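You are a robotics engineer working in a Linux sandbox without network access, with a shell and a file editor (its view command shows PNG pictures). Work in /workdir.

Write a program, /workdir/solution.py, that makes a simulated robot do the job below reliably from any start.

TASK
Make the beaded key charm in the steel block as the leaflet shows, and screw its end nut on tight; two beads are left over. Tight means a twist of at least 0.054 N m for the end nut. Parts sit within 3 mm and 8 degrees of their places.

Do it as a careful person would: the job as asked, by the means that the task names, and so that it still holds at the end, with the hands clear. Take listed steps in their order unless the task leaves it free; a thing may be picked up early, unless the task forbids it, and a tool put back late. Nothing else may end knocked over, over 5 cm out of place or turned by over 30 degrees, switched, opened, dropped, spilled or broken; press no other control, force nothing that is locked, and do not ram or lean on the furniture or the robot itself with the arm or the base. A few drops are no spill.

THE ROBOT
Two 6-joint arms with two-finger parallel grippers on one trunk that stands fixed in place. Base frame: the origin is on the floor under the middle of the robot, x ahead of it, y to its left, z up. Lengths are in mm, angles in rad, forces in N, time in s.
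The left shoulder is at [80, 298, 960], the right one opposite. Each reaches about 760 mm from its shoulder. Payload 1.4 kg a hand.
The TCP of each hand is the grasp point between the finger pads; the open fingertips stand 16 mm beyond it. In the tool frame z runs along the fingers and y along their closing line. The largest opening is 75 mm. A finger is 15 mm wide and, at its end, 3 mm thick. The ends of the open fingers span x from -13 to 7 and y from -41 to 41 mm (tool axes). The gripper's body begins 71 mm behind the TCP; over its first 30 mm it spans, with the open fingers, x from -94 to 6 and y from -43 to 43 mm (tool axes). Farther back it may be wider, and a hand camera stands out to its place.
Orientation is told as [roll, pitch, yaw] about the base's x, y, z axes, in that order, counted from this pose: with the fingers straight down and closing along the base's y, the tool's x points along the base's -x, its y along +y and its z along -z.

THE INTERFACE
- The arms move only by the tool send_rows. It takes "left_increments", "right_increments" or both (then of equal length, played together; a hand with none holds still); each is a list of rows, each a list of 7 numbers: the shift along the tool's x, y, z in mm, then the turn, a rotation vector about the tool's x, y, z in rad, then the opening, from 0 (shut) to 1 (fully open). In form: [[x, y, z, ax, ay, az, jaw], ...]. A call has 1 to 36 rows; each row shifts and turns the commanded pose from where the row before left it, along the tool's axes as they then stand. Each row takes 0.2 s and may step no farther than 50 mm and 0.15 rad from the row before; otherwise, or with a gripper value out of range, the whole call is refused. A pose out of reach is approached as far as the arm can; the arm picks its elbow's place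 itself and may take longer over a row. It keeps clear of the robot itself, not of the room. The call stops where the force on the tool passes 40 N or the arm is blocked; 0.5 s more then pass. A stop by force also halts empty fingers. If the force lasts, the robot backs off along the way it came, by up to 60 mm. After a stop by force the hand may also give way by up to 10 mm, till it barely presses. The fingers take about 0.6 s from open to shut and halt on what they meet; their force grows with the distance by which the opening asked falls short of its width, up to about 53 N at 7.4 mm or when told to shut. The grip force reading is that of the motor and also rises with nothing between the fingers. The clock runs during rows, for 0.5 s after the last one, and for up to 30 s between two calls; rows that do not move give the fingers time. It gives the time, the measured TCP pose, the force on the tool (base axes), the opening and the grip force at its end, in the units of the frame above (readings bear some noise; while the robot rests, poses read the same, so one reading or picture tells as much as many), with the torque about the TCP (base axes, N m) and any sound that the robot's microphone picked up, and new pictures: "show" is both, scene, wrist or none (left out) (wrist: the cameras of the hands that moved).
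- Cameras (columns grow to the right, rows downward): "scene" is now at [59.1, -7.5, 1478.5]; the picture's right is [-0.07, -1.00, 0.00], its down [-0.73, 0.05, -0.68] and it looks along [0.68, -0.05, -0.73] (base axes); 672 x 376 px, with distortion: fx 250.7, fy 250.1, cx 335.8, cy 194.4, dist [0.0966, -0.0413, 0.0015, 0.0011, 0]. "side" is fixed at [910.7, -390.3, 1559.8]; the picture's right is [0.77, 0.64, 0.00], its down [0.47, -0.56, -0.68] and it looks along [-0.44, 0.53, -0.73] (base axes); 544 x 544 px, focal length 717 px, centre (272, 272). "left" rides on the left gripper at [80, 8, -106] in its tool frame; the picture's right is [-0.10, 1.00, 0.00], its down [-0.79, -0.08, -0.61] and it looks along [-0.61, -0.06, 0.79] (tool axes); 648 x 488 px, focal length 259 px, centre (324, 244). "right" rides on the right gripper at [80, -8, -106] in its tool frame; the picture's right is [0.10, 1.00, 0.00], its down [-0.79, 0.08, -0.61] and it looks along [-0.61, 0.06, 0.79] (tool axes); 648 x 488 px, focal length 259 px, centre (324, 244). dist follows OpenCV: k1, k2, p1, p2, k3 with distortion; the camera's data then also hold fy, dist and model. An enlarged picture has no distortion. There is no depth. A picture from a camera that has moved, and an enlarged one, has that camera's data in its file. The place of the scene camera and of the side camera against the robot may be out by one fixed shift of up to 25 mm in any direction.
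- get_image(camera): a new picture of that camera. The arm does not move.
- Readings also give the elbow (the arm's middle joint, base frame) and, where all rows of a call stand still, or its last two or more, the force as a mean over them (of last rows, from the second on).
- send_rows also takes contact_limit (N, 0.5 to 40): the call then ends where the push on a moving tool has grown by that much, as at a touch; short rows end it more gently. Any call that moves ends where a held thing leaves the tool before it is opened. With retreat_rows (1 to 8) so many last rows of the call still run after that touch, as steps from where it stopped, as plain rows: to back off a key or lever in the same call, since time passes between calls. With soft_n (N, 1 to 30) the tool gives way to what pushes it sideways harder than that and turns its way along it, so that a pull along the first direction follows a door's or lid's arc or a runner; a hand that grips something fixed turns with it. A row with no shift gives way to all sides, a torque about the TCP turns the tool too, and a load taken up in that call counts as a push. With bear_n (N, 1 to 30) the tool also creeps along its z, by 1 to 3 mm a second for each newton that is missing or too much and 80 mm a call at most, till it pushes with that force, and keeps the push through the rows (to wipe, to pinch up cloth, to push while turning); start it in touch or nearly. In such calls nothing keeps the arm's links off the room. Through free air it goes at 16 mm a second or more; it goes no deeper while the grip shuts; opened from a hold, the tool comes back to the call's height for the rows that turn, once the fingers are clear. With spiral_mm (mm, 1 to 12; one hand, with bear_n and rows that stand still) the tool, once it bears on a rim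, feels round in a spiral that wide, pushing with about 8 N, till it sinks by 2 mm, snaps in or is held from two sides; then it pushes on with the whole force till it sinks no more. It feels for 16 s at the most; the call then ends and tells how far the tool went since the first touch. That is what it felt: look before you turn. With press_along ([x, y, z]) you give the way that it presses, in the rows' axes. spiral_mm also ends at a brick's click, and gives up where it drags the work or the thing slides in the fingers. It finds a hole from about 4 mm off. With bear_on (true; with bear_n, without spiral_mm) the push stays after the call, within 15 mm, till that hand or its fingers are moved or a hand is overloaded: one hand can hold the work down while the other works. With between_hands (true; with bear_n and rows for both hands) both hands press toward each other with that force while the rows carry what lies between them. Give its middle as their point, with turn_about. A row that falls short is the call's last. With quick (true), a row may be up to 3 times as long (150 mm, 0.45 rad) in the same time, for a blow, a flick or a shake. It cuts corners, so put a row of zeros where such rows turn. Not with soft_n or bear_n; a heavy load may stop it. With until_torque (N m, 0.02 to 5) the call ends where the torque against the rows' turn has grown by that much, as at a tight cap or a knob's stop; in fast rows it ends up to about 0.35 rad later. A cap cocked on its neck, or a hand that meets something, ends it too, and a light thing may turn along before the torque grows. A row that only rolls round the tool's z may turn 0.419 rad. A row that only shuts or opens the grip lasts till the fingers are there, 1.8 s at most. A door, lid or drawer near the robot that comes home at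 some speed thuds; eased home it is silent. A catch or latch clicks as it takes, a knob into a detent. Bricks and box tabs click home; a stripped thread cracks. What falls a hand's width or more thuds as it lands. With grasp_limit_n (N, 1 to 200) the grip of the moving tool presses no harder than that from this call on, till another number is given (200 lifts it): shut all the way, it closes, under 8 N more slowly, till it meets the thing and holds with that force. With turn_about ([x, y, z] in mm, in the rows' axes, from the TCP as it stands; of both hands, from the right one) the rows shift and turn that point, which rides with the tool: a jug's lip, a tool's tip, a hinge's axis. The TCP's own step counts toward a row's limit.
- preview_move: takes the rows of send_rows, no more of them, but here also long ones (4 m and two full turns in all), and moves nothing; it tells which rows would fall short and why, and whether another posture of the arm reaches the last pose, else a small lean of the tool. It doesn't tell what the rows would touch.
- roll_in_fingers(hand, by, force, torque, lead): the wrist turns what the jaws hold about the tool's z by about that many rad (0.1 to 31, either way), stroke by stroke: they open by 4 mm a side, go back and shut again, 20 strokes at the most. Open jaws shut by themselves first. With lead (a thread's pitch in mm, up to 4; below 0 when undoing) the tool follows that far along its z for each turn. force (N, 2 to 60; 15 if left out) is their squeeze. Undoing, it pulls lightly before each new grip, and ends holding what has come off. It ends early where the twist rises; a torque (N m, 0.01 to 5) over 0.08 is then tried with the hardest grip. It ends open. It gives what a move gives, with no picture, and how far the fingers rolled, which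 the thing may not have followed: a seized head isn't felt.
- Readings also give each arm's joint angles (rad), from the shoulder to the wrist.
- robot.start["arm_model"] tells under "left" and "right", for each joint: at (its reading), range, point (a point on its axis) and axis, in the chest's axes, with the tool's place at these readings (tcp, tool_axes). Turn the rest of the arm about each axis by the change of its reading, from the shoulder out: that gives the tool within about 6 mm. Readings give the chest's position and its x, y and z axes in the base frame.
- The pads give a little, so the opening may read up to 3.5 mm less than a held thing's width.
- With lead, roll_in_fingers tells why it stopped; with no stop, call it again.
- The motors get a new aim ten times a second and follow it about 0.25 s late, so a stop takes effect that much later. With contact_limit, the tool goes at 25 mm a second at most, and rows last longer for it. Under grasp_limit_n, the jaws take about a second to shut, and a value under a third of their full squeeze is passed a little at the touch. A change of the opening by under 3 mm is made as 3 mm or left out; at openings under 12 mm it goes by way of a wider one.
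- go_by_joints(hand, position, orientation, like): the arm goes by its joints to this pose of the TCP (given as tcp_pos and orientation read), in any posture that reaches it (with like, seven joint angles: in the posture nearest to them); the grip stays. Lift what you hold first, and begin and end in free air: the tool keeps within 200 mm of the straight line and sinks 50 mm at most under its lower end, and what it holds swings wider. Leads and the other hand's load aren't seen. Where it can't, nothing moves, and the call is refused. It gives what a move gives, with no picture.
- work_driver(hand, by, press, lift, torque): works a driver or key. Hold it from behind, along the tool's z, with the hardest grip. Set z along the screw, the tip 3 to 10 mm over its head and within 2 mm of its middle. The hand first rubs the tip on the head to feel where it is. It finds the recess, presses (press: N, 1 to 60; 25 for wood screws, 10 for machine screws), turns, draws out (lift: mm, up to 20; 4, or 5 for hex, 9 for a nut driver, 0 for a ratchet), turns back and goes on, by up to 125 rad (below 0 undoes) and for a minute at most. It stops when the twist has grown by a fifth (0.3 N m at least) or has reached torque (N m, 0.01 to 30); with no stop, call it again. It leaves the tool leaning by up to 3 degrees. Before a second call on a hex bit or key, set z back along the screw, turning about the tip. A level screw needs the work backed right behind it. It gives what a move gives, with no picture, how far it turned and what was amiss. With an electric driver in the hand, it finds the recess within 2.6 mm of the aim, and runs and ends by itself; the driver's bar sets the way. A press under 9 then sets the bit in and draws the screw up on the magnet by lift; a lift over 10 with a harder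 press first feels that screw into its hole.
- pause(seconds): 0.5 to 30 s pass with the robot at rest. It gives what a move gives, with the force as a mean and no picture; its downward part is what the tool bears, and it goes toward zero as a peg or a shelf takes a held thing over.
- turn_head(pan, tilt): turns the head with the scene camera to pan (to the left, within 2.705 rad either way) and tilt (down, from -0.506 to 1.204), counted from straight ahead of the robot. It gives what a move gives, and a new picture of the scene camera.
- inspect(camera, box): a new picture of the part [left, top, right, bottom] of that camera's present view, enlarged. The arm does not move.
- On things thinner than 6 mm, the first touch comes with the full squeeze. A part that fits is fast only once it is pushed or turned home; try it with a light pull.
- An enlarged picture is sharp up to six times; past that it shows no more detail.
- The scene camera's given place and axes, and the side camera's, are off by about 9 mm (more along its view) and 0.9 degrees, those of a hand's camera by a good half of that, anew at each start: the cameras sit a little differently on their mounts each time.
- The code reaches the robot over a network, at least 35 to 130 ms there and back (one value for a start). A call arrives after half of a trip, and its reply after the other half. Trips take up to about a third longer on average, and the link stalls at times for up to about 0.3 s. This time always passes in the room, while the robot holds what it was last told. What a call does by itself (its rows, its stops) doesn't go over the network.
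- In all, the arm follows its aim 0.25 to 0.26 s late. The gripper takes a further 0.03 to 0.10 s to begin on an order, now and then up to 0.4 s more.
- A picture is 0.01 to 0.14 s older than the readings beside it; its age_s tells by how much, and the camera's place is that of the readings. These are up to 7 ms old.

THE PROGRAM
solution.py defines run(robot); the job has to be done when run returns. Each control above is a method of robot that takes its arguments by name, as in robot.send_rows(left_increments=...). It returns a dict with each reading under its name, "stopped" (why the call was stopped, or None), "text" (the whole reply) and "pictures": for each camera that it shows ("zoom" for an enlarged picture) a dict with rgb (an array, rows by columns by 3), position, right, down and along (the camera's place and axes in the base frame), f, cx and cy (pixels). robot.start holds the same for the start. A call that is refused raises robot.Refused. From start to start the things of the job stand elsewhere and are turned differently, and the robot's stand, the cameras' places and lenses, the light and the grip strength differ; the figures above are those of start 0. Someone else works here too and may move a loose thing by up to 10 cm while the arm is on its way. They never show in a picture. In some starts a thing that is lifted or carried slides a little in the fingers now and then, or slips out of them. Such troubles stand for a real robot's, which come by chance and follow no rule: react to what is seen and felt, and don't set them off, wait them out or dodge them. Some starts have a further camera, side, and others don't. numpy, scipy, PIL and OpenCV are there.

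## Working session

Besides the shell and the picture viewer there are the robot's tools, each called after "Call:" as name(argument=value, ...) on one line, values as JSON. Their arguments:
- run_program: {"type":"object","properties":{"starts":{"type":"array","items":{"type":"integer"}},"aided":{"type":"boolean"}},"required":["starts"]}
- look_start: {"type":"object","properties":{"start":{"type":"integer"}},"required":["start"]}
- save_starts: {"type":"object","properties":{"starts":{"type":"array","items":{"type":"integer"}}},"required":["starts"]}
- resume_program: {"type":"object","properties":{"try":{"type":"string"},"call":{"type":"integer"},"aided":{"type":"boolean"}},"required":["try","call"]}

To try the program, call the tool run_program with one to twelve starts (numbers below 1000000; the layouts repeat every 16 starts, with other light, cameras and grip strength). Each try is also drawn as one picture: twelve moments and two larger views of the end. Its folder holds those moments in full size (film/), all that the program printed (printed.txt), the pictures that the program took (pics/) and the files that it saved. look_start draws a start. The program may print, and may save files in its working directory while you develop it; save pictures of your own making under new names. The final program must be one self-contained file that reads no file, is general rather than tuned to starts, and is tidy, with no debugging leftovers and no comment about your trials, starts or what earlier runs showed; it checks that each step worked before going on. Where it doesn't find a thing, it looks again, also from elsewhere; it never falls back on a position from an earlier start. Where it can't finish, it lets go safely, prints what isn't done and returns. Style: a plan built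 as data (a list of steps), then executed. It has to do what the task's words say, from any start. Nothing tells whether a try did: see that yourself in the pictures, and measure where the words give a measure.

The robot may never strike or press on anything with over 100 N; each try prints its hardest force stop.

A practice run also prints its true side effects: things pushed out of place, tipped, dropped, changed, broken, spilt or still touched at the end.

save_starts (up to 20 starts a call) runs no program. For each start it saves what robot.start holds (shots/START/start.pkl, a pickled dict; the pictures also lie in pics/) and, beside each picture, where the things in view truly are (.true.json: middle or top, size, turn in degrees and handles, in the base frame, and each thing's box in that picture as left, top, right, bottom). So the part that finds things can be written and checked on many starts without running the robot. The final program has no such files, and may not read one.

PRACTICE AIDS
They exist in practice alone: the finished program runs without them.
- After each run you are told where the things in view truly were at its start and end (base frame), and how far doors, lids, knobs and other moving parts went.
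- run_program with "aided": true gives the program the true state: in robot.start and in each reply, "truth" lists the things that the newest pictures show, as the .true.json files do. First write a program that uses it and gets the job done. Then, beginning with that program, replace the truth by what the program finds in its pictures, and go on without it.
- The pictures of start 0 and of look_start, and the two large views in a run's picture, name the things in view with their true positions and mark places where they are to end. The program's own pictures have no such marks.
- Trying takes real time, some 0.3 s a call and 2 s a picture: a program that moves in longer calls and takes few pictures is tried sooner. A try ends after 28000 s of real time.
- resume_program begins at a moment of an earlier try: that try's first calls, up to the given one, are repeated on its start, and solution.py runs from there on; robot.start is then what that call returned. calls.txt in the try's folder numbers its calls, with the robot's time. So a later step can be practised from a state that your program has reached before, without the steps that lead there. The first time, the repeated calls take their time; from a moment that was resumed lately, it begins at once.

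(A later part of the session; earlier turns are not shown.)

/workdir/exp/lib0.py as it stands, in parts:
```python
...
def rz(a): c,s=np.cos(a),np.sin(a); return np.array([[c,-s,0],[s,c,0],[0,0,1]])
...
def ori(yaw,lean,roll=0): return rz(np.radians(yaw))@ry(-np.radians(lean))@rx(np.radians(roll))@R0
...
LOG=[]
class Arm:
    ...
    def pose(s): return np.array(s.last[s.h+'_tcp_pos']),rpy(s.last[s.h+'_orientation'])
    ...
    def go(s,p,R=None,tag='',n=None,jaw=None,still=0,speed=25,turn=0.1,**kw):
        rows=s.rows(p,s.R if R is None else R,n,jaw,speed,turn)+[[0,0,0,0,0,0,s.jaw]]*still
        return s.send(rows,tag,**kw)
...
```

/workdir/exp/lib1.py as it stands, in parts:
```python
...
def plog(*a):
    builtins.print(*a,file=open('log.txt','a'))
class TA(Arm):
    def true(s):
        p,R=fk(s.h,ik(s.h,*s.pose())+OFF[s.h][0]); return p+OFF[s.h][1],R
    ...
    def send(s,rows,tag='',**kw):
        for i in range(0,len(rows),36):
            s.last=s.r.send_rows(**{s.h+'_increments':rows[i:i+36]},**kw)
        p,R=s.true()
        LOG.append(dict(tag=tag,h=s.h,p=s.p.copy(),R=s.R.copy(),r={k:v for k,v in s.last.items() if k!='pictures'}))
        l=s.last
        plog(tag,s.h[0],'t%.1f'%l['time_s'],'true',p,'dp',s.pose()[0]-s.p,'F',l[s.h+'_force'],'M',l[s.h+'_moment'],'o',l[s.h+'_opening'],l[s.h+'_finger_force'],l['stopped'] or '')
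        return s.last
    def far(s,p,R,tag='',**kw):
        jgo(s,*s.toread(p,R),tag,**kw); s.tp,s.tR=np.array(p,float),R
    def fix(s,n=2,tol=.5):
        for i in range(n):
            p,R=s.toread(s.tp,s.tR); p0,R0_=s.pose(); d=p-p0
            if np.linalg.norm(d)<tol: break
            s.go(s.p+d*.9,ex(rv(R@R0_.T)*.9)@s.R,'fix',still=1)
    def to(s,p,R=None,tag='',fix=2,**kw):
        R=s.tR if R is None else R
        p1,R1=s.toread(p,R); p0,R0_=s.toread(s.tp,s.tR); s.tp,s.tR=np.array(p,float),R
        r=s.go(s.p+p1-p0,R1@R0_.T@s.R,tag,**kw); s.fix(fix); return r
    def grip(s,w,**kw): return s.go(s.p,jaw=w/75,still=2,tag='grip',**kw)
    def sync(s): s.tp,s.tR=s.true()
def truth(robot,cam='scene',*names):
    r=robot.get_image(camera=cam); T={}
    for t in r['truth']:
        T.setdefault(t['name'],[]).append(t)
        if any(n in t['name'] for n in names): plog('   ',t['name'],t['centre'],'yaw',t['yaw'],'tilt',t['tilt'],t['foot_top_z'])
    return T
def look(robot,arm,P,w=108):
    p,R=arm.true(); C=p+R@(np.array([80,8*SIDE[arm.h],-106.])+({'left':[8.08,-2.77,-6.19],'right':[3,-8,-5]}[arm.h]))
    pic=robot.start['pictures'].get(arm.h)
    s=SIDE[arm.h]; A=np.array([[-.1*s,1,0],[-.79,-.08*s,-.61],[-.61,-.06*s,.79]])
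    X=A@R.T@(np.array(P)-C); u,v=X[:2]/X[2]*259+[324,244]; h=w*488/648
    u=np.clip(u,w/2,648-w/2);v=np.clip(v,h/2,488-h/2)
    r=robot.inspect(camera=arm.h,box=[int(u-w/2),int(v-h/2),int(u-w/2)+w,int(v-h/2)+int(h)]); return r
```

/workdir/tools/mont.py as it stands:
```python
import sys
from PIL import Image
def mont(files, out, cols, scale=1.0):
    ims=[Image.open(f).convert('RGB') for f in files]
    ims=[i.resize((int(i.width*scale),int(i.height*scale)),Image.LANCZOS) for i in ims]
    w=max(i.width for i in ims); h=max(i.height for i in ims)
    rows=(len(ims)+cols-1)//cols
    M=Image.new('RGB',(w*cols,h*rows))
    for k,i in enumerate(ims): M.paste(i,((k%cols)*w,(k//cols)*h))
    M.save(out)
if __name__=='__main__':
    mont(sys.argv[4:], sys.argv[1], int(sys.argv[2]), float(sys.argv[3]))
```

View /workdir/view/a.png

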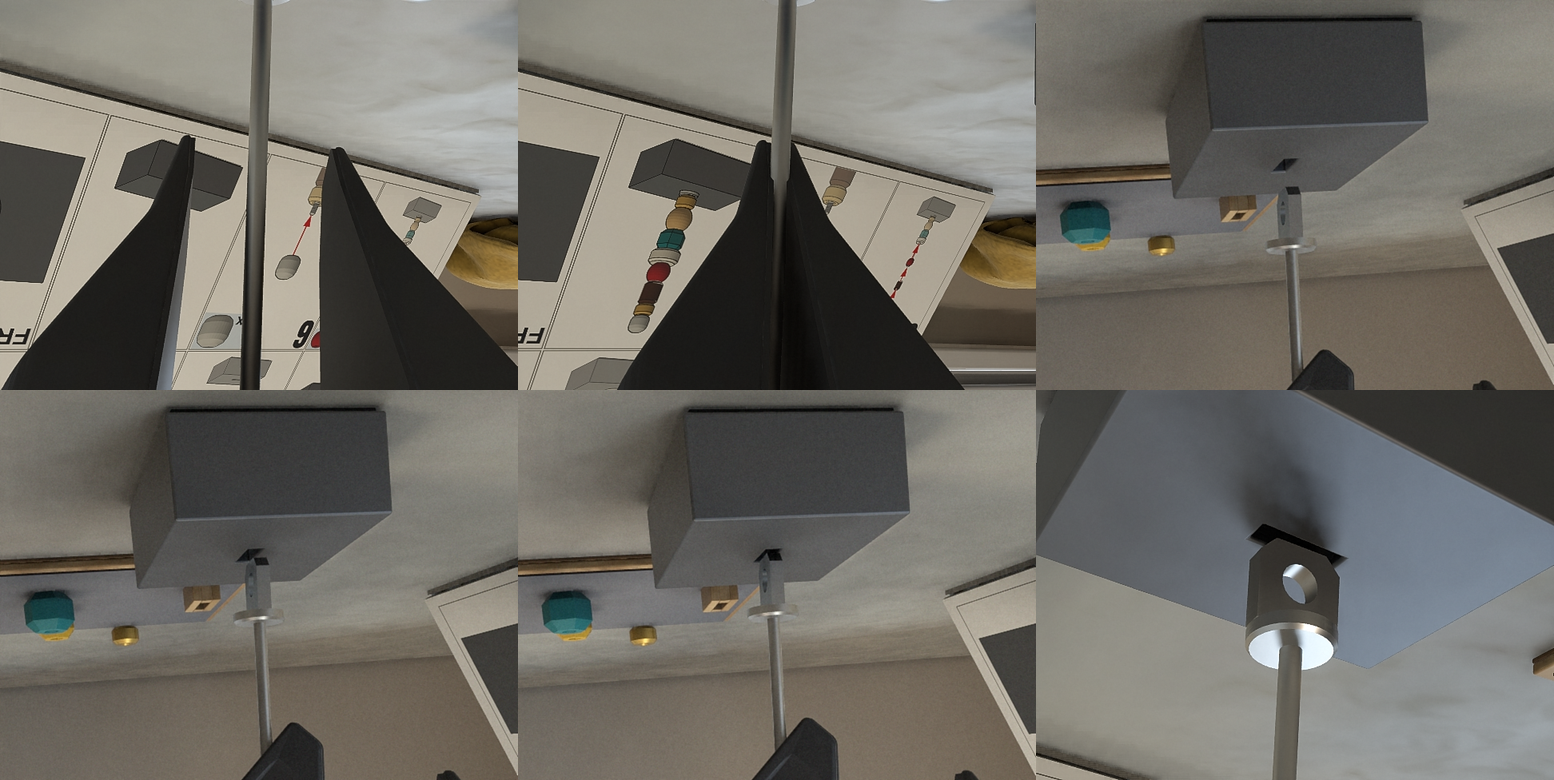

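```bash
cd /workdir && cat > exp/e7.py <<'E'
def arms(robot):
    robot.start=robot.pause(seconds=.5)
    L,R=TA(robot,'left'),TA(robot,'right'); L.sync(); R.sync(); return L,R
def run(robot):
    L,R=arms(robot); R.jaw=0
    slot=np.array([512,68,768.])
    r=R.send([[0,0,0,0,0,0,0]]*3,'spiral',bear_n=4,spiral_mm=4,press_along=list(R.pose()[1].T@[0,0,-1.])); plog(r['text'])
    truth(robot,'left','charm','block'); look(robot,L,slot+[0,0,10],160)
    pickle.dump(LOG,open('log.pkl','wb'))
E
cat exp/lib0.py exp/lib1.py exp/e7.py > solution.py; tail -3 runs/008_start0/calls.txt
```

```text
30 34.4 s send_rows
31 34.5 s inspect
32 34.6 s inspect
```

Call:
resume_program(try="008_start0", call=32, aided=true)

```text
start 0: the program ran to its end; ended at 55 s after 4 calls; force stops 0; side effects: charm bar is still touched; picture: runs/009_start0/film.png
truly, at the start (base frame, mm): charm bar middle [527.0, -72.0, 810.0], turned -90.0 degrees; brass spacer bead middle [572.0, 245.0, 745.0], turned -70.0 degrees; round birch bead middle [424.0, 258.0, 755.0], turned -161.0 degrees; teal faceted bead middle [459.0, -79.0, 754.0], turned 12.0 degrees; white disc bead middle [484.0, 171.0, 751.0], turned 65.0 degrees; round red bead middle [590.0, 339.0, 748.0], turned 45.0 degrees; walnut barrel bead middle [449.0, 294.0, 756.0], turned -85.0 degrees; brass spacer bead middle [504.0, -184.0, 751.0], turned -23.0 degrees; end nut middle [527.0, -29.0, 747.0], turned 108.0 degrees; bead board middle [484.0, 245.0, 743.0], turned -85.0 degrees; round blue bead middle [524.0, 196.0, 754.0], turned -85.0 degrees; slotted steel block middle [512.0, 68.0, 754.0], turned -90.0 degrees; yellow faceted bead middle [462.0, -114.0, 753.0], turned -90.0 degrees;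 bar board middle [492.0, -112.0, 748.0], turned -90.0 degrees
truly, at the end (base frame, mm): charm bar middle [520.0, 75.0, 830.0], turned -81.0 degrees; brass spacer bead middle [572.0, 245.0, 745.0], turned -70.0 degrees; round birch bead middle [424.0, 258.0, 755.0], turned -161.0 degrees; teal faceted bead middle [456.0, -79.0, 754.0], turned 14.0 degrees; white disc bead middle [484.0, 171.0, 751.0], turned 65.0 degrees; round red bead middle [590.0, 339.0, 748.0], turned 45.0 degrees; walnut barrel bead middle [449.0, 294.0, 756.0], turned -85.0 degrees; brass spacer bead middle [503.0, -183.0, 751.0], turned -22.0 degrees; end nut middle [527.0, -27.0, 747.0], turned 109.0 degrees; slotted steel block middle [512.0, 68.0, 754.0], turned -90.0 degrees; round blue bead middle [524.0, 196.0, 754.0], turned -85.0 degrees; bead board middle [484.0, 245.0, 743.0], turned -85.0 degrees; bar board middle [489.0, -111.0, 748.0], turned -89.0 degrees; yellow faceted bead middle [459.0, -114.0, 753.0], turned -89.0 degrees; leaflet middle [811.0, 38.0, 873.0], turned -100.0 degrees
```

```bash
cd /workdir && cat runs/009_start0/log.txt; ls runs/009_start0/pics; python3 tools/mont.py view/a.png 2 1 runs/009_start0/pics/*left.png runs/009_start0/pics/*zoom.png; cat runs/009_start0/calls.txt | tail -5
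```

```text
spiral r t55.1 true [522.06  74.52 830.17] dp [ 6.6  4.2 -3.1] F [0.0, 2.3, 7.4] M [-0.07, 0.07, -0.03] o 2.7 52.3 
time_s: 55.1
left_tcp_pos: [463.7, 194.8, 860.4]
left_orientation: [-0.012, -1.11, -1.265]
left_force: [0.1, -1.3, 0.6]
left_mean force: [-0.79, -0.46, 0.5]
left_moment: [0.02, -0.03, 0.0]
left_opening: 75.0
left_finger_force: 0.1
left_joint angles: [-0.051, 0.459, 0.0, 2.019, 0.215, 0.517, -1.059]
left_elbow: [197.1, 306.9, 1196.9]
right_tcp_pos: [515.5, 85.1, 846.3]
right_orientation: [0.227, -1.047, 0.246]
right_force: [0.0, 2.3, 7.4]
right_mean force: [0.09, 0.37, 6.42]
right_moment: [-0.07, 0.07, -0.03]
right_opening: 2.7
right_finger_force: 52.3
right_joint angles: [0.74, 0.775, 0.0, 1.655, -0.337, 1.773, 0.244]
right_elbow: [211.0, -161.9, 1148.9]
right joints allow a turn about the tool's z of: [1.745, -2.269]
the right tool went since the first touch: [2.1, 0.8, -1.4]
chest position: [-0.1, -0.2, 959.9]
chest axes: [[1.0, 0.0, 0.0002], [0.0, 1.0, 0.0], [-0.0002, 0.0, 1.0]]
head pan, tilt: [-0.072, 0.822]
    charm bar [520.0, 75.0, 830.0] yaw -81.0 tilt 17 [766.0, 895.0]
    slotted steel block [512.0, 68.0, 754.0] yaw -90.0 tilt 0 [740.0, 768.0]
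039_zoom.json
039_zoom.png
043_left.json
043_left.png
044_zoom.json
044_zoom.png
32 34.6 s inspect
33 35.7 s pause
34 55.1 s send_rows
35 55.2 s get_image
36 55.2 s inspect
```

View /workdir/view/a.png

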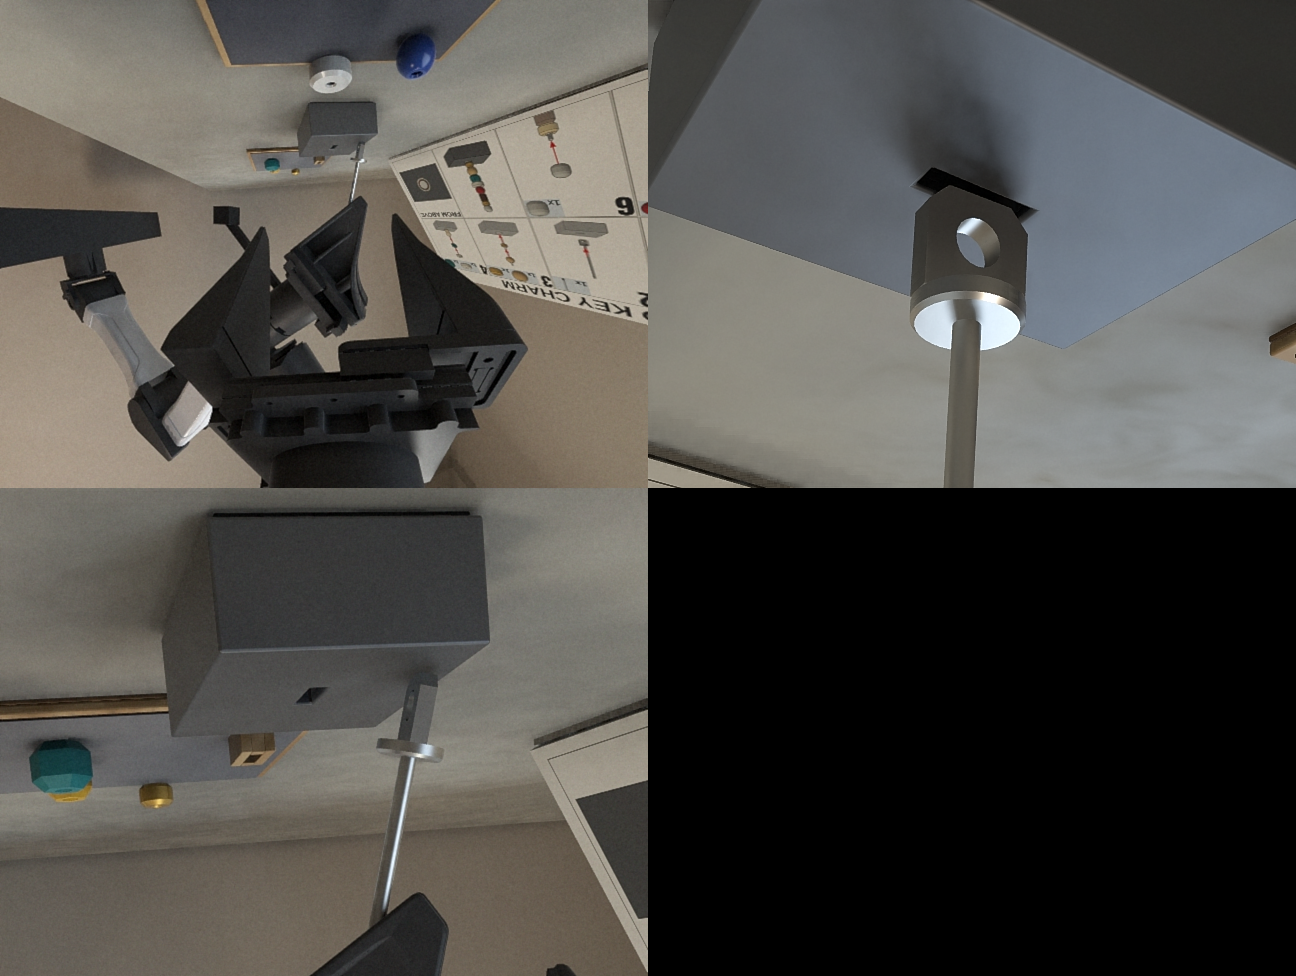

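```bash
cd /workdir && cat >> exp/lib1.py <<'E'
def arms(robot):
    robot.start=robot.pause(seconds=.5)
    L,R=TA(robot,'left'),TA(robot,'right'); L.sync(); R.sync(); return L,R
E
cat > exp/e7.py <<'E'
def run(robot):
    L,R=arms(robot); R.jaw=0
    slot=np.array([512,68,768.])
    def st(d,n=2):
        R.go(R.p+d,n=n,tag='st'); plog('    tip',R.true()[0]+R.true()[1]@tip)
    tip=R.true()[1].T@[0,0,-66]
    st([-3,0,3]); 
    for i in range(5): st([0,0,-2])
    look(robot,L,slot+[0,0,10],108)
    for i in range(8):
        st([1,0,0])
        if i%2: look(robot,L,slot+[0,0,10],108)
    for i in range(6): st([0,0,-3])
    truth(robot,'left','charm','block'); look(robot,L,slot+[0,0,10],108)
    pickle.dump(LOG,open('log.pkl','wb'))
E
cat exp/lib0.py exp/lib1.py exp/e7.py > solution.py
```

```text
(no output)
```

Call:
resume_program(try="008_start0", call=32, aided=true)

```text
start 0: the program ran to its end; ended at 56 s after 28 calls; force stops 0; side effects: charm bar is still touched; picture: runs/010_start0/film.png
truly, at the start (base frame, mm): charm bar middle [527.0, -72.0, 810.0], turned -90.0 degrees; brass spacer bead middle [572.0, 245.0, 745.0], turned -70.0 degrees; round birch bead middle [424.0, 258.0, 755.0], turned -161.0 degrees; teal faceted bead middle [459.0, -79.0, 754.0], turned 12.0 degrees; white disc bead middle [484.0, 171.0, 751.0], turned 65.0 degrees; round red bead middle [590.0, 339.0, 748.0], turned 45.0 degrees; walnut barrel bead middle [449.0, 294.0, 756.0], turned -85.0 degrees; brass spacer bead middle [504.0, -184.0, 751.0], turned -23.0 degrees; end nut middle [527.0, -29.0, 747.0], turned 108.0 degrees; bead board middle [484.0, 245.0, 743.0], turned -85.0 degrees; round blue bead middle [524.0, 196.0, 754.0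], turned -85.0 degrees; slotted steel block middle [512.0, 68.0, 754.0], turned -90.0 degrees; yellow faceted bead middle [462.0, -114.0, 753.0], turned -90.0 degrees; bar board middle [492.0, -112.0, 748.0], turned -90.0 degrees
truly, at the end (base frame, mm): charm bar middle [513.0, 70.0, 831.0], turned -85.0 degrees; brass spacer bead middle [572.0, 245.0, 745.0], turned -70.0 degrees; round birch bead middle [424.0, 258.0, 755.0], turned -161.0 degrees; teal faceted bead middle [456.0, -79.0, 754.0], turned 14.0 degrees; white disc bead middle [484.0, 171.0, 751.0], turned 65.0 degrees; round red bead middle [590.0, 339.0, 748.0], turned 45.0 degrees; walnut barrel bead middle [449.0, 294.0, 756.0], turned -85.0 degrees; brass spacer bead middle [503.0, -183.0, 751.0], turned -22.0 degrees; end nut middle [527.0, -27.0, 747.0], turned 109.0 degrees; slotted steel block middle [512.0, 68.0, 754.0], turned -90.0 degrees; round blue bead middle [524.0, 196.0, 754.0], turned -85.0 degrees; bead board middle [484.0, 245.0, 743.0], turned -85.0 degrees; bar board middle [489.0, -111.0, 748.0], turned -89.0 degrees; yellow faceted bead middle [459.0, -114.0, 753.0], turned -89.0 degrees; leaflet middle [811.0, 38.0, 873.0], turned -100.0 degrees
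```

```bash
cd /workdir && d=$(ls -d runs/* | tail -1); cut -c1-150 $d/log.txt; python3 tools/mont.py view/a.png 3 .7 $(ls $d/pics/*zoom.png | tail -6)
```

```text
st r t36.7 true [511.89  68.45 836.52] dp [ 1.3 -0.3 -2.5] F [1.8, 1.8, -1.7] M [-0.03, -0.07, -0.01] o 2.4 53.1 
    tip [511.79  68.35 770.52]
st r t37.7 true [511.79  68.55 836.22] dp [ 1.2 -0.2 -0.8] F [1.1, 0.0, 0.1] M [-0.01, -0.03, -0.02] o 2.5 52.8 
    tip [511.69  68.46 770.22]
st r t38.6 true [511.6   68.75 836.12] dp [1.  0.  1.1] F [1.2, 0.8, -0.3] M [-0.02, 0.0, 0.03] o 2.5 53.0 
    tip [511.5   68.65 770.12]
st r t39.6 true [511.99  68.45 835.61] dp [ 1.4 -0.3  2.6] F [0.9, 1.2, 0.6] M [-0.07, 0.02, -0.02] o 2.5 53.0 
    tip [511.88  68.36 769.62]
st r t40.6 true [512.42  68.88 835.75] dp [1.8 0.1 4.8] F [0.3, 1.0, 0.0] M [-0.05, 0.01, 0.01] o 2.5 52.7 
    tip [512.51  69.01 769.75]
st r t41.6 true [511.69  68.26 833.89] dp [ 1.1 -0.5  4.9] F [0.5, -0.3, -0.7] M [-0.04, 0.01, 0.0] o 2.5 53.1 
    tip [511.68  68.3  767.89]
st r t42.7 true [511.89  67.97 833.69] dp [ 0.3 -0.8  4.7] F [-0.7, -0.9, -0.5] M [-0.04, -0.02, -0.01] o 2.5 53.0 
    tip [511.87  68.01 767.69]
st r t43.7 true [512.59  67.78 833.66] dp [ 0.  -1.   4.7] F [-1.8, -2.2, 0.2] M [0.0, -0.03, -0.01] o 2.5 53.1 
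    tip [512.7   67.87 767.66]
st r t44.8 true [513.4   68.58 833.66] dp [-0.2 -0.2  4.7] F [-2.7, -2.1, 0.5] M [-0.02, -0.03, -0.01] o 2.5 53.0 
    tip [513.51  68.66 767.66]
st r t45.8 true [513.67  68.38 833.78] dp [-0.9 -0.4  4.8] F [-2.6, -2.2, 0.3] M [0.01, -0.04, 0.02] o 2.5 52.8 
    tip [513.66  68.42 767.78]
st r t46.8 true [513.87  68.27 833.78] dp [-1.7 -0.5  4.8] F [-2.4, -1.5, 0.5] M [-0.05, -0.02, -0.01] o 2.5 53.3 
    tip [513.86  68.31 767.78]
st r t47.8 true [514.34  68.28 833.29] dp [-2.2 -0.5  4.3] F [-2.6, -2.7, 0.4] M [-0.03, -0.01, -0.06] o 2.5 53.3 
    tip [514.16  68.36 767.29]
st r t48.9 true [514.55  68.48 834.09] dp [-3.  -0.3  5.1] F [-2.2, -2.3, 0.0] M [-0.04, -0.03, -0.03] o 2.5 53.0 
    tip [514.37  68.57 768.09]
st r t49.8 true [514.82  68.76 833.73] dp [-3.7  0.   4.7] F [-2.9, -1.5, 0.9] M [-0.04, 0.0, -0.07] o 2.5 52.8 
    tip [514.39  68.75 767.74]
st r t50.9 true [514.81  68.66 833.32] dp [-3.7 -0.1  7.3] F [-3.0, -1.9, 1.1] M [-0.04, 0.09, -0.05] o 2.5 53.1 
    tip [514.34  68.74 767.33]
st r t51.9 true [514.72  68.76 832.82] dp [-3.8  0.   9.8] F [-5.7, -4.8, 2.4] M [-0.09, 0.08, 0.0] o 2.5 52.8 
    tip [514.25  68.84 766.83]
st r t53.0 true [515.01  68.57 832.72] dp [-3.5 -0.2 12.7] F [-2.8, -2.7, 3.7] M [-0.13, 0.17, -0.07] o 2.5 53.7 
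    tip [514.54  68.65 766.72]
st r t54.0 true [515.01  68.76 832.52] dp [-3.5  0.  15.5] F [-3.2, -2.8, 4.0] M [-0.13, 0.27, 0.01] o 2.5 53.1 
    tip [514.54  68.84 766.52]
st r t55.0 true [515.64  69.09 832.27] dp [-2.9  0.3 18.3] F [-1.6, -1.3, 4.5] M [-0.15, 0.35, 0.02] o 2.5 52.5 
    tip [515.38  69.34 766.27]
st r t55.9 true [516.88  69.42 832.28] dp [-1.7  0.6 21.4] F [-0.7, 0.5, 5.5] M [-0.25, 0.39, -0.01] o 2.5 53.4 
    tip [517.05  69.89 766.28]
    charm bar [513.0, 70.0, 831.0] yaw -85.0 tilt 1 [766.0, 895.0]
    slotted steel block [512.0, 68.0, 754.0] yaw -90.0 tilt 0 [740.0, 768.0]
```

View /workdir/view/a.png

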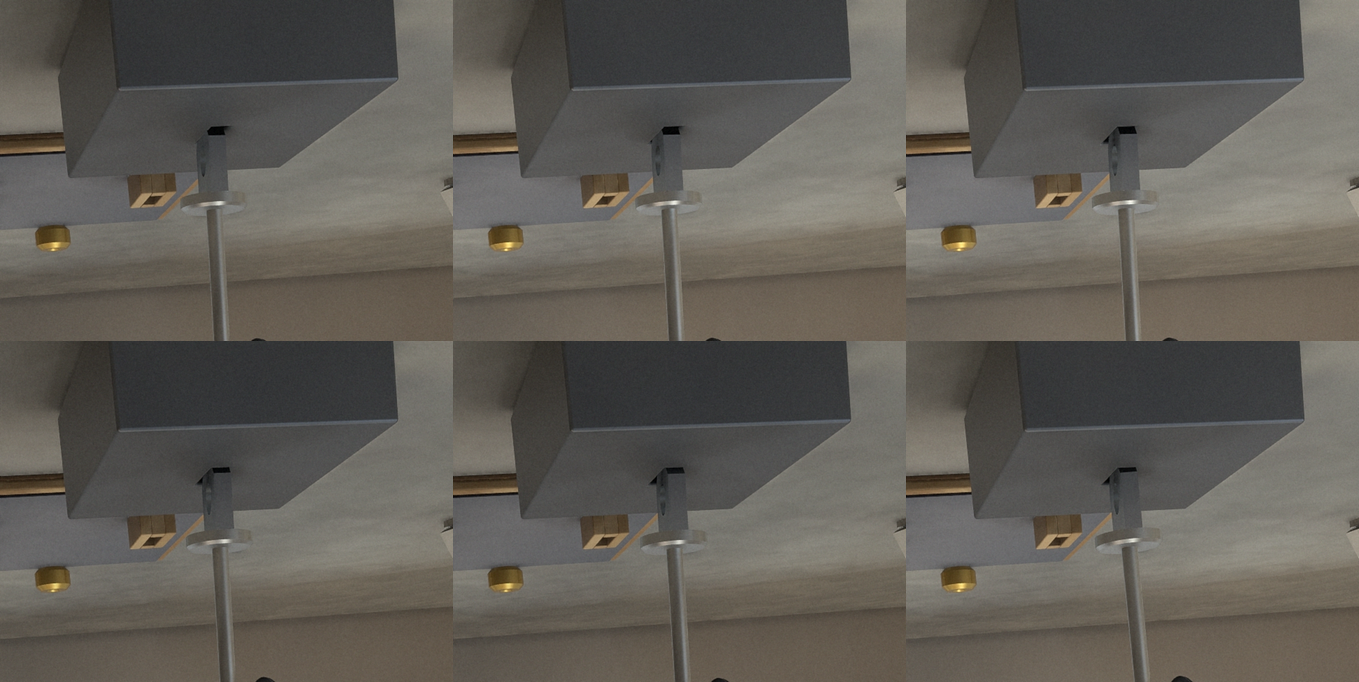

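```bash
cd /workdir && tail -16 runs/010_start0/calls.txt; cat > exp/e7.py <<'E'
def run(robot):
    L,R=arms(robot); R.jaw=0
    slot=np.array([512,68,768.])
    def st(d,yaw=0,n=2):
        R.go(R.p+d,rz(np.radians(yaw))@R.R,n=n,tag='st'); truth(robot,'left','charm')
    tip=R.true()[1].T@[0,0,-66]
    st([-2,0,0]); st([-2,0,0],-2); st([0,0,0],-2); st([0,0,-3],-2); st([0,0,-3],2);st([0,0,-3],0);st([0,0,-3],0);st([0,0,-4],0)
    look(robot,L,slot+[0,0,10],108)
    pickle.dump(LOG,open('log.pkl','wb'))
E
cat exp/lib0.py exp/lib1.py exp/e7.py > solution.py
```

```text
45 45.8 s send_rows
46 45.8 s inspect
47 46.8 s send_rows
48 47.8 s send_rows
49 47.9 s inspect
50 48.9 s send_rows
51 49.8 s send_rows
52 49.9 s inspect
53 50.9 s send_rows
54 51.9 s send_rows
55 53.0 s send_rows
56 54.0 s send_rows
57 55.0 s send_rows
58 55.9 s send_rows
59 56.0 s get_image
60 56.1 s inspect
```

Call:
resume_program(try="010_start0", call=54, aided=true)

```text
start 0: the program ran to its end; ended at 62 s after 18 calls; force stops 0; side effects: charm bar is still touched; picture: runs/011_start0/film.png
truly, at the start (base frame, mm): charm bar middle [527.0, -72.0, 810.0], turned -90.0 degrees; brass spacer bead middle [572.0, 245.0, 745.0], turned -70.0 degrees; round birch bead middle [424.0, 258.0, 755.0], turned -161.0 degrees; teal faceted bead middle [459.0, -79.0, 754.0], turned 12.0 degrees; white disc bead middle [484.0, 171.0, 751.0], turned 65.0 degrees; round red bead middle [590.0, 339.0, 748.0], turned 45.0 degrees; walnut barrel bead middle [449.0, 294.0, 756.0], turned -85.0 degrees; brass spacer bead middle [504.0, -184.0, 751.0], turned -23.0 degrees; end nut middle [527.0, -29.0, 747.0], turned 108.0 degrees; bead board middle [484.0, 245.0, 743.0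], turned -85.0 degrees; round blue bead middle [524.0, 196.0, 754.0], turned -85.0 degrees; slotted steel block middle [512.0, 68.0, 754.0], turned -90.0 degrees; yellow faceted bead middle [462.0, -114.0, 753.0], turned -90.0 degrees; bar board middle [492.0, -112.0, 748.0], turned -90.0 degrees
truly, at the end (base frame, mm): charm bar middle [511.0, 68.0, 817.0], turned -89.0 degrees; brass spacer bead middle [572.0, 245.0, 745.0], turned -70.0 degrees; round birch bead middle [424.0, 258.0, 755.0], turned -161.0 degrees; teal faceted bead middle [456.0, -79.0, 754.0], turned 14.0 degrees; white disc bead middle [484.0, 171.0, 751.0], turned 65.0 degrees; round red bead middle [590.0, 339.0, 748.0], turned 45.0 degrees; walnut barrel bead middle [449.0, 294.0, 756.0], turned -85.0 degrees; brass spacer bead middle [503.0, -183.0, 751.0], turned -22.0 degrees; end nut middle [527.0, -27.0, 747.0], turned 109.0 degrees; slotted steel block middle [512.0, 68.0, 754.0], turned -90.0 degrees; round blue bead middle [524.0, 196.0, 754.0], turned -85.0 degrees; bead board middle [484.0, 245.0, 743.0], turned -85.0 degrees; bar board middle [489.0, -111.0, 748.0], turned -89.0 degrees; yellow faceted bead middle [459.0, -114.0, 753.0], turned -89.0 degrees; leaflet middle [811.0, 38.0, 873.0], turned -100.0 degrees
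```

```bash
cd /workdir && d=$(ls -d runs/* | tail -1); cut -c1-150 $d/log.txt
```

```text
st r t54.1 true [514.73  69.06 833.32] dp [1.8 0.3 0.1] F [-1.7, -0.2, 3.1] M [-0.17, 0.18, -0.03] o 2.5 52.7 
    charm bar [511.0, 69.0, 831.0] yaw -85.0 tilt 1 [766.0, 895.0]
st r t55.2 true [513.17  68.81 832.04] dp [ 2.2  0.1 -1.2] F [-0.4, 0.1, 2.2] M [-0.16, 0.15, 0.04] o 2.5 53.4 
    charm bar [511.0, 68.0, 829.0] yaw -87.0 tilt 1 [765.0, 894.0]
st r t56.2 true [512.63  69.04 832.18] dp [ 1.6  0.4 -1.1] F [-3.1, -3.5, 1.4] M [0.02, -0.03, 0.01] o 2.5 53.0 
    charm bar [511.0, 68.0, 830.0] yaw -89.0 tilt 2 [765.0, 894.0]
st r t57.3 true [512.58  68.42 826.65] dp [ 1.6 -0.1 -3.8] F [-2.9, -3.7, -0.1] M [-0.06, 0.07, 0.07] o 2.5 52.8 
    charm bar [511.0, 67.0, 824.0] yaw -91.0 tilt 1 [760.0, 889.0]
st r t58.4 true [514.15  68.08 823.28] dp [ 3.2 -0.5 -4.1] F [4.0, 4.8, 0.3] M [-0.13, 0.1, -0.14] o 2.5 52.9 
    charm bar [511.0, 68.0, 820.0] yaw -89.0 tilt 1 [755.0, 885.0]
st r t59.5 true [513.94  67.76 820.2 ] dp [ 3.  -0.8 -4.2] F [-2.2, -3.0, 1.0] M [-0.08, 0.06, -0.04] o 2.5 52.9 
    charm bar [511.0, 68.0, 818.0] yaw -89.0 tilt 1 [753.0, 882.0]
st r t60.5 true [514.15  67.57 819.67] dp [ 3.2 -1.  -1.7] F [-0.5, 1.0, 2.6] M [-0.14, 0.2, -0.08] o 2.7 53.2 
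    charm bar [511.0, 68.0, 817.0] yaw -89.0 tilt 1 [752.0, 882.0]
st r t61.6 true [514.17  68.47 819.25] dp [ 3.2 -0.1  1.9] F [-0.4, 0.0, 4.4] M [-0.12, 0.25, -0.01] o 2.7 52.9 
    charm bar [511.0, 68.0, 817.0] yaw -89.0 tilt 1 [752.0, 881.0]
```

```bash
cd /workdir
cat > exp/e8.py <<'E'
def nearest(T,name,P):
    return min([t for k in T if name in k for t in T[k]],key=lambda t:np.linalg.norm(np.array(t['centre'])-P))
def pick(robot,A,name,P,yaw,lean,h,N=12):
    O=ori(yaw,lean); P=np.array(P,float); g=P.copy(); g[2]=max(P[2],P[2]-h/2+16*np.cos(np.radians(lean))+6*np.sin(np.radians(lean))+1.0) if 0 else P[2]
    tipdrop=16*np.cos(np.radians(lean))+6*np.sin(np.radians(lean))
    g=P-O[:,2]*max(0,(tipdrop+1.5-h/2)/np.cos(np.radians(lean)))
    A.far(g+[0,0,110],O,'above',jaw=38/75)
    A.to(g+[0,0,25],tag='pre'); A.to(g+[0,0,6],tag='pre2',fix=0,speed=8); A.tp=g+[0,0,0]; A.fix(3)
    look(robot,A,P,160)
    A.grip(0,grasp_limit_n=N); look(robot,A,P,160)
    A.to(g+[0,0,40],tag='lift',fix=0); T=truth(robot,A.h); t=nearest(T,name,P+[0,0,40]); p,R=A.true()
    plog('  inhand',R.T@(t['centre']-p),t['tilt'])
    return R.T@(t['centre']-p)
def thread(robot,A,B,name,inh,h,yaw,lean,depth):
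    O=ori(yaw,lean); T=truth(robot,'side'); b=T['charm bar'][0]; foot=np.array([512,68,765.]); c=np.array(b['centre']); tip=foot+(c-foot)*(881-765)/(c[2]-765)
    plog('  tip',tip,b)
    A.to(np.r_[A.tp[:2],910],tag='up',fix=0)
    aim=tip+[0,0,h/2+3]
    A.far(aim-O@inh+[0,0,12],O,'over'); A.fix(1); A.to(aim-O@inh,tag='hover')
    for i in range(3):
        t=nearest(truth(robot,'side'),name,aim); d=aim-t['centre']; plog('  err',d,t['tilt'])
        if np.abs(d[:2]).max()<.9: break
        A.to(A.tp+d,tag='corr')
    look(robot,A,tip,160); look(robot,B,tip,108)
    for i in range(4): A.to(A.tp-[0,0,5],tag='down',fix=0,n=2)
    look(robot,B,tip,108)
    A.to(A.tp-[0,0,depth],tag='slide',fix=0,speed=8)
    truth(robot,'side',name,'charm')
    A.grip(40); A.to(A.tp-O[:,2]*0+[0,0,0],fix=0)
    A.to(A.tp-rz(np.radians(yaw))@[60,0,-10],tag='back',fix=0); truth(robot,'side',name,'charm')
OBS={'left':([470,200,905],ori(-75,70)),'right':([450,-70,905],ori(65,70))}
def run(robot):
    L,R=arms(robot); R.jaw=0
    R.go(R.p+[0,0,8],tag='ease'); R.grip(36); R.sync(); R.to(R.tp-rz(np.radians(25))@[70,0,-20],tag='back',fix=0); truth(robot,'side','charm')
    R.far(*OBS['right'],'obs',jaw=1)
    for name,P,h,yaw,dep in (('brass',[572,245,745],10,-10,50),('birch',[424,258,755],18,-10,40)):
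        inh=pick(robot,L,name,P,yaw,30,h)
        thread(robot,L,R,name,inh,h,-25,30,dep)
    pickle.dump(LOG,open('log.pkl','wb'))
E
cat exp/lib0.py exp/lib1.py exp/e8.py > solution.py; tail -1 runs/011_start0/calls.txt
```

```text
72 61.7 s inspect
```

Call:
resume_program(try="011_start0", call=72, aided=true)

```text
start 0: the program ran to its end; ended at 152 s after 95 calls; force stops 0; side effects: none; picture: runs/012_start0/film.png
truly, at the start (base frame, mm): charm bar middle [527.0, -72.0, 810.0], turned -90.0 degrees; brass spacer bead middle [572.0, 245.0, 745.0], turned -70.0 degrees; round birch bead middle [424.0, 258.0, 755.0], turned -161.0 degrees; teal faceted bead middle [459.0, -79.0, 754.0], turned 12.0 degrees; white disc bead middle [484.0, 171.0, 751.0], turned 65.0 degrees; round red bead middle [590.0, 339.0, 748.0], turned 45.0 degrees; walnut barrel bead middle [449.0, 294.0, 756.0], turned -85.0 degrees; brass spacer bead middle [504.0, -184.0, 751.0], turned -23.0 degrees; end nut middle [527.0, -29.0, 747.0], turned 108.0 degrees; bead board middle [484.0, 245.0, 743.0], turned -85.0 degrees; round blue bead middle [524.0, 196.0, 754.0], turned -85.0 degrees; slotted steel block middle [512.0, 68.0, 754.0], turned -90.0 degrees; yellow faceted bead middle [462.0, -114.0, 753.0], turned -90.0 degrees; bar board middle [492.0, -112.0, 748.0], turned -90.0 degrees
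truly, at the end (base frame, mm): charm bar middle [512.0, 68.0, 817.0], turned -90.0 degrees; brass spacer bead middle [512.0, 68.0, 776.0], turned -91.0 degrees; round birch bead middle [573.0, 55.0, 749.0], turned -106.0 degrees; teal faceted bead middle [456.0, -79.0, 754.0], turned 14.0 degrees; white disc bead middle [484.0, 171.0, 751.0], turned 65.0 degrees; round red bead middle [590.0, 339.0, 748.0], turned 45.0 degrees; walnut barrel bead middle [449.0, 294.0, 756.0], turned -85.0 degrees; brass spacer bead middle [503.0, -183.0, 751.0], turned -22.0 degrees; end nut middle [527.0, -27.0, 747.0], turned 109.0 degrees; slotted steel block middle [512.0, 68.0, 754.0], turned -90.0 degrees; yellow faceted bead middle [459.0, -114.0, 753.0], turned -89.0 degrees; round blue bead middle [524.0, 196.0, 754.0], turned -85.0 degrees; bar board middle [489.0, -111.0, 748.0], turned -89.0 degrees; bead board middle [484.0, 245.0, 743.0], turned -85.0 degrees; leaflet middle [811.0, 38.0, 873.0], turned -100.0 degrees
```

```bash
cd /workdir && d=$(ls -d runs/* | tail -1); grep -v '^fix' $d/log.txt | cut -c1-150 | sed 's/M \[[^]]*\]//' ; python3 tools/mont.py view/a.png 5 .6 $(ls $d/pics/*zoom.png | tail -10)
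```

```text
ease r t63.6 true [514.08  68.28 820.24] dp [ 0.  -0.2 -7.2] F [0.1, 1.6, 0.0]  o 2.7 52.7 
grip r t65.0 true [513.78  68.58 819.93] dp [-0.3  0.1 -7.5] F [0.2, 0.1, 0.2]  o 35.7 0.0 
back r t66.2 true [452.08  38.63 835.71] dp [  1.51  -0.27 -11.72] F [5.5, 5.6, -2.9]  o 35.7 0.1 
    charm bar [512.0, 68.0, 817.0] yaw -89.0 tilt 0 [752.0, 881.0]
obs r t70.7 true [449.81 -69.26 894.45] dp [ -0.1    0.78 -10.61] F [0.9, -0.4, 0.2]  o 74.7 0.1 
above l t75.0 true [564.56 245.43 868.77] dp [ 0.07 -0.86  0.65] F [-2.4, 1.3, 0.6]  o 37.9 0.0 
pre l t76.5 true [566.17 245.45 784.64] dp [ 1.74 -0.81  1.39] F [1.2, 0.6, 1.7]  o 37.9 0.0 
pre2 l t79.7 true [563.   246.36 765.35] dp [ 0.74 -1.04  1.95] F [1.6, 0.1, 0.8]  o 37.9 0.1 
grip l t85.5 true [566.42 247.58 759.57] dp [1.44 0.27 5.53] F [-4.0, 0.1, 3.0]  o 15.0 14.1 
lift l t86.6 true [562.63 248.66 787.18] dp [-2.27  1.3  -7.24] F [0.0, -0.3, -2.9]  o 15.0 13.8 
  inhand [ 2.19  0.34 17.26] 1
  tip [512.  68. 881.] {'name': 'charm bar', 'centre': [512.0, 68.0, 817.0], 'size': [16.0, 16.0, 129.0], 'yaw': -89.0, 'tilt': 0, 'foot_top_z': [752.
up l t88.3 true [565.07 248.36 898.79] dp [ 0.14  1.07 -7.22] F [-0.8, -0.5, -3.3]  o 15.0 13.7 
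over l t90.7 true [504.77  71.61 912.11] dp [-0.96  1.14 -4.95] F [-4.5, 4.1, -1.8]  o 15.0 13.3 
hover l t92.5 true [506.38  70.12 909.4 ] dp [-0.24  0.63 -0.01] F [2.4, -1.3, 1.6]  o 15.0 13.2 
  err [ 0. -1.  1.] 0
corr l t95.3 true [505.79  70.06 906.67] dp [-0.42  1.02  0.6 ] F [-2.9, 1.8, -1.1]  o 15.0 13.5 
  err [-1.  1.  0.] 0
corr l t98.2 true [505.96  69.46 905.46] dp [ 0.57 -0.25  0.56] F [3.7, -1.9, 0.7]  o 15.0 13.4 
  err [ 1. -1.  2.] 1
corr l t101.0 true [505.35  69.89 907.88] dp [-0.9   0.4  -3.99] F [-0.1, -0.7, -1.3]  o 15.0 13.7 
down l t103.1 true [505.25  69.57 902.99] dp [-1.41  0.38 -4.02] F [-6.4, 3.9, -2.0]  o 15.0 14.0 
down l t104.2 true [505.49  68.64 901.39] dp [-1.17 -0.53 -0.52] F [-7.0, 4.6, -1.4]  o 15.0 13.7 
down l t105.2 true [506.71  68.99 899.92] dp [ 0.07 -0.15  3.08] F [0.5, 0.0, 0.6]  o 15.0 13.5 
down l t106.2 true [506.54  68.97 894.85] dp [-0.1  -0.17  2.98] F [1.5, 0.1, 1.7]  o 15.0 13.5 
slide l t108.3 true [505.72  68.14 845.03] dp [-0.94 -1.05  3.15] F [-6.0, 3.8, 0.9]  o 15.0 13.9 
    charm bar [513.0, 68.0, 817.0] yaw -89.0 tilt 1 [752.0, 881.0]
    brass spacer bead [513.0, 67.0, 829.0] yaw -88.0 tilt 0 [824.0, 834.0]
    brass spacer bead [503.0, -183.0, 751.0] yaw -22.0 tilt 0 [746.0, 756.0]
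grip l t109.7 true [506.52  68.1  845.58] dp [-0.14 -1.05  3.75] F [-0.2, 0.0, 0.5]  o 40.0 0.0 
 l t110.5 true [506.52  68.1  845.58] dp [-0.14 -1.05  3.75] F [-0.5, 0.7, 0.9]  o 40.0 0.1 
back l t111.7 true [450.27  94.12 849.58] dp [-2.   -0.45 -2.44] F [3.6, -2.4, 0.2]  o 40.0 0.0 
    charm bar [512.0, 68.0, 817.0] yaw -89.0 tilt 0 [752.0, 881.0]
    brass spacer bead [512.0, 68.0, 776.0] yaw -89.0 tilt 0 [771.0, 781.0]
    brass spacer bead [503.0, -183.0, 751.0] yaw -22.0 tilt 0 [746.0, 756.0]
above l t114.0 true [418.14 258.16 869.9 ] dp [-0.52 -0.82 -4.55] F [2.1, -0.6, 0.2]  o 37.0 0.0 
pre l t115.4 true [420.04 257.68 791.96] dp [ 1.37 -1.27  2.65] F [0.7, -0.5, 2.1]  o 37.0 0.1 
pre2 l t118.7 true [418.53 259.21 769.68] dp [ 0.3  -1.07  1.13] F [-0.2, -0.6, 2.5]  o 37.0 0.0 
grip l t124.1 true [421.63 258.28 765.27] dp [ 1.39 -1.58  2.61] F [-1.3, -0.1, 2.5]  o 19.5 13.7 
lift l t125.2 true [418.44 259.34 800.34] dp [-1.72 -0.55 -2.53] F [0.7, -0.4, -2.5]  o 19.5 14.6 
  inhand [ 3.11 -1.83 11.3 ] 1
  tip [512.  68. 881.] {'name': 'charm bar', 'centre': [512.0, 68.0, 817.0], 'size': [16.0, 16.0, 129.0], 'yaw': -89.0, 'tilt': 0, 'foot_top_z': [752.
up l t127.0 true [418.29 260.07 903.64] dp [-1.89  0.22 -4.86] F [1.2, -1.0, -5.4]  o 19.5 14.1 
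over l t130.2 true [509.58  71.01 917.71] dp [-0.56  0.22  1.67] F [-2.7, 1.5, -0.4]  o 19.5 14.2 
hover l t131.9 true [509.71  70.7  907.09] dp [-0.88 -0.03  4.26] F [-0.8, -0.6, 0.7]  o 19.5 14.2 
  err [-1. -3.  2.] 1
corr l t134.8 true [509.24  68.97 904.17] dp [-0.67  0.78  1.28] F [-3.9, 2.8, -0.9]  o 19.5 13.9 
  err [0. 1. 0.] 1
corr l t137.6 true [509.43  67.7  905.78] dp [ 0.52 -1.04  0.95] F [2.2, -1.2, 0.0]  o 19.5 14.0 
  err [ 2. -1.  3.] 2
corr l t140.5 true [509.2   68.91 907.97] dp [-1.56 -0.29 -1.77] F [-3.4, 1.6, -1.9]  o 19.5 13.8 
down l t143.6 true [513.02  67.11 910.37] dp [-0.24 -1.32  5.35] F [0.2, 0.2, 1.4]  o 19.5 14.1 
down l t144.6 true [513.15  67.09 904.3 ] dp [-0.11 -1.33  4.25] F [0.0, 0.2, 0.8]  o 19.5 13.9 
down l t145.6 true [516.82  66.12 902.81] dp [ 3.53 -2.15  8.05] F [1.0, -0.5, 5.3]  o 19.5 14.1 
down l t146.6 true [520.24  63.8  902.99] dp [ 6.87 -4.37 13.54] F [2.5, -0.7, 4.0]  o 19.5 13.8 
slide l t148.2 true [515.97  65.42 852.91] dp [ 2.65 -2.92  3.03] F [2.6, -0.8, -0.7]  o 19.6 15.0 
    charm bar [508.0, 69.0, 817.0] yaw -90.0 tilt 4 [752.0, 882.0]
    round birch bead [518.0, 65.0, 843.0] yaw -124.0 tilt 72 [826.0, 859.0]
grip l t149.7 true [514.02  66.29 852.18] dp [ 0.75 -2.12  2.13] F [-1.4, 0.2, -0.3]  o 39.8 0.1 
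 l t150.5 true [514.02  66.29 852.18] dp [ 0.75 -2.12  2.13] F [-1.7, 0.7, -0.2]  o 39.8 0.2 
back l t151.7 true [459.32  93.02 858.17] dp [ 0.49 -0.72 -2.07] F [6.8, -2.9, -1.4]  o 39.8 0.3 
    charm bar [512.0, 68.0, 817.0] yaw -90.0 tilt 0 [752.0, 881.0]
    round birch bead [573.0, 55.0, 749.0] yaw -106.0 tilt 0 [740.0, 758.0]
```

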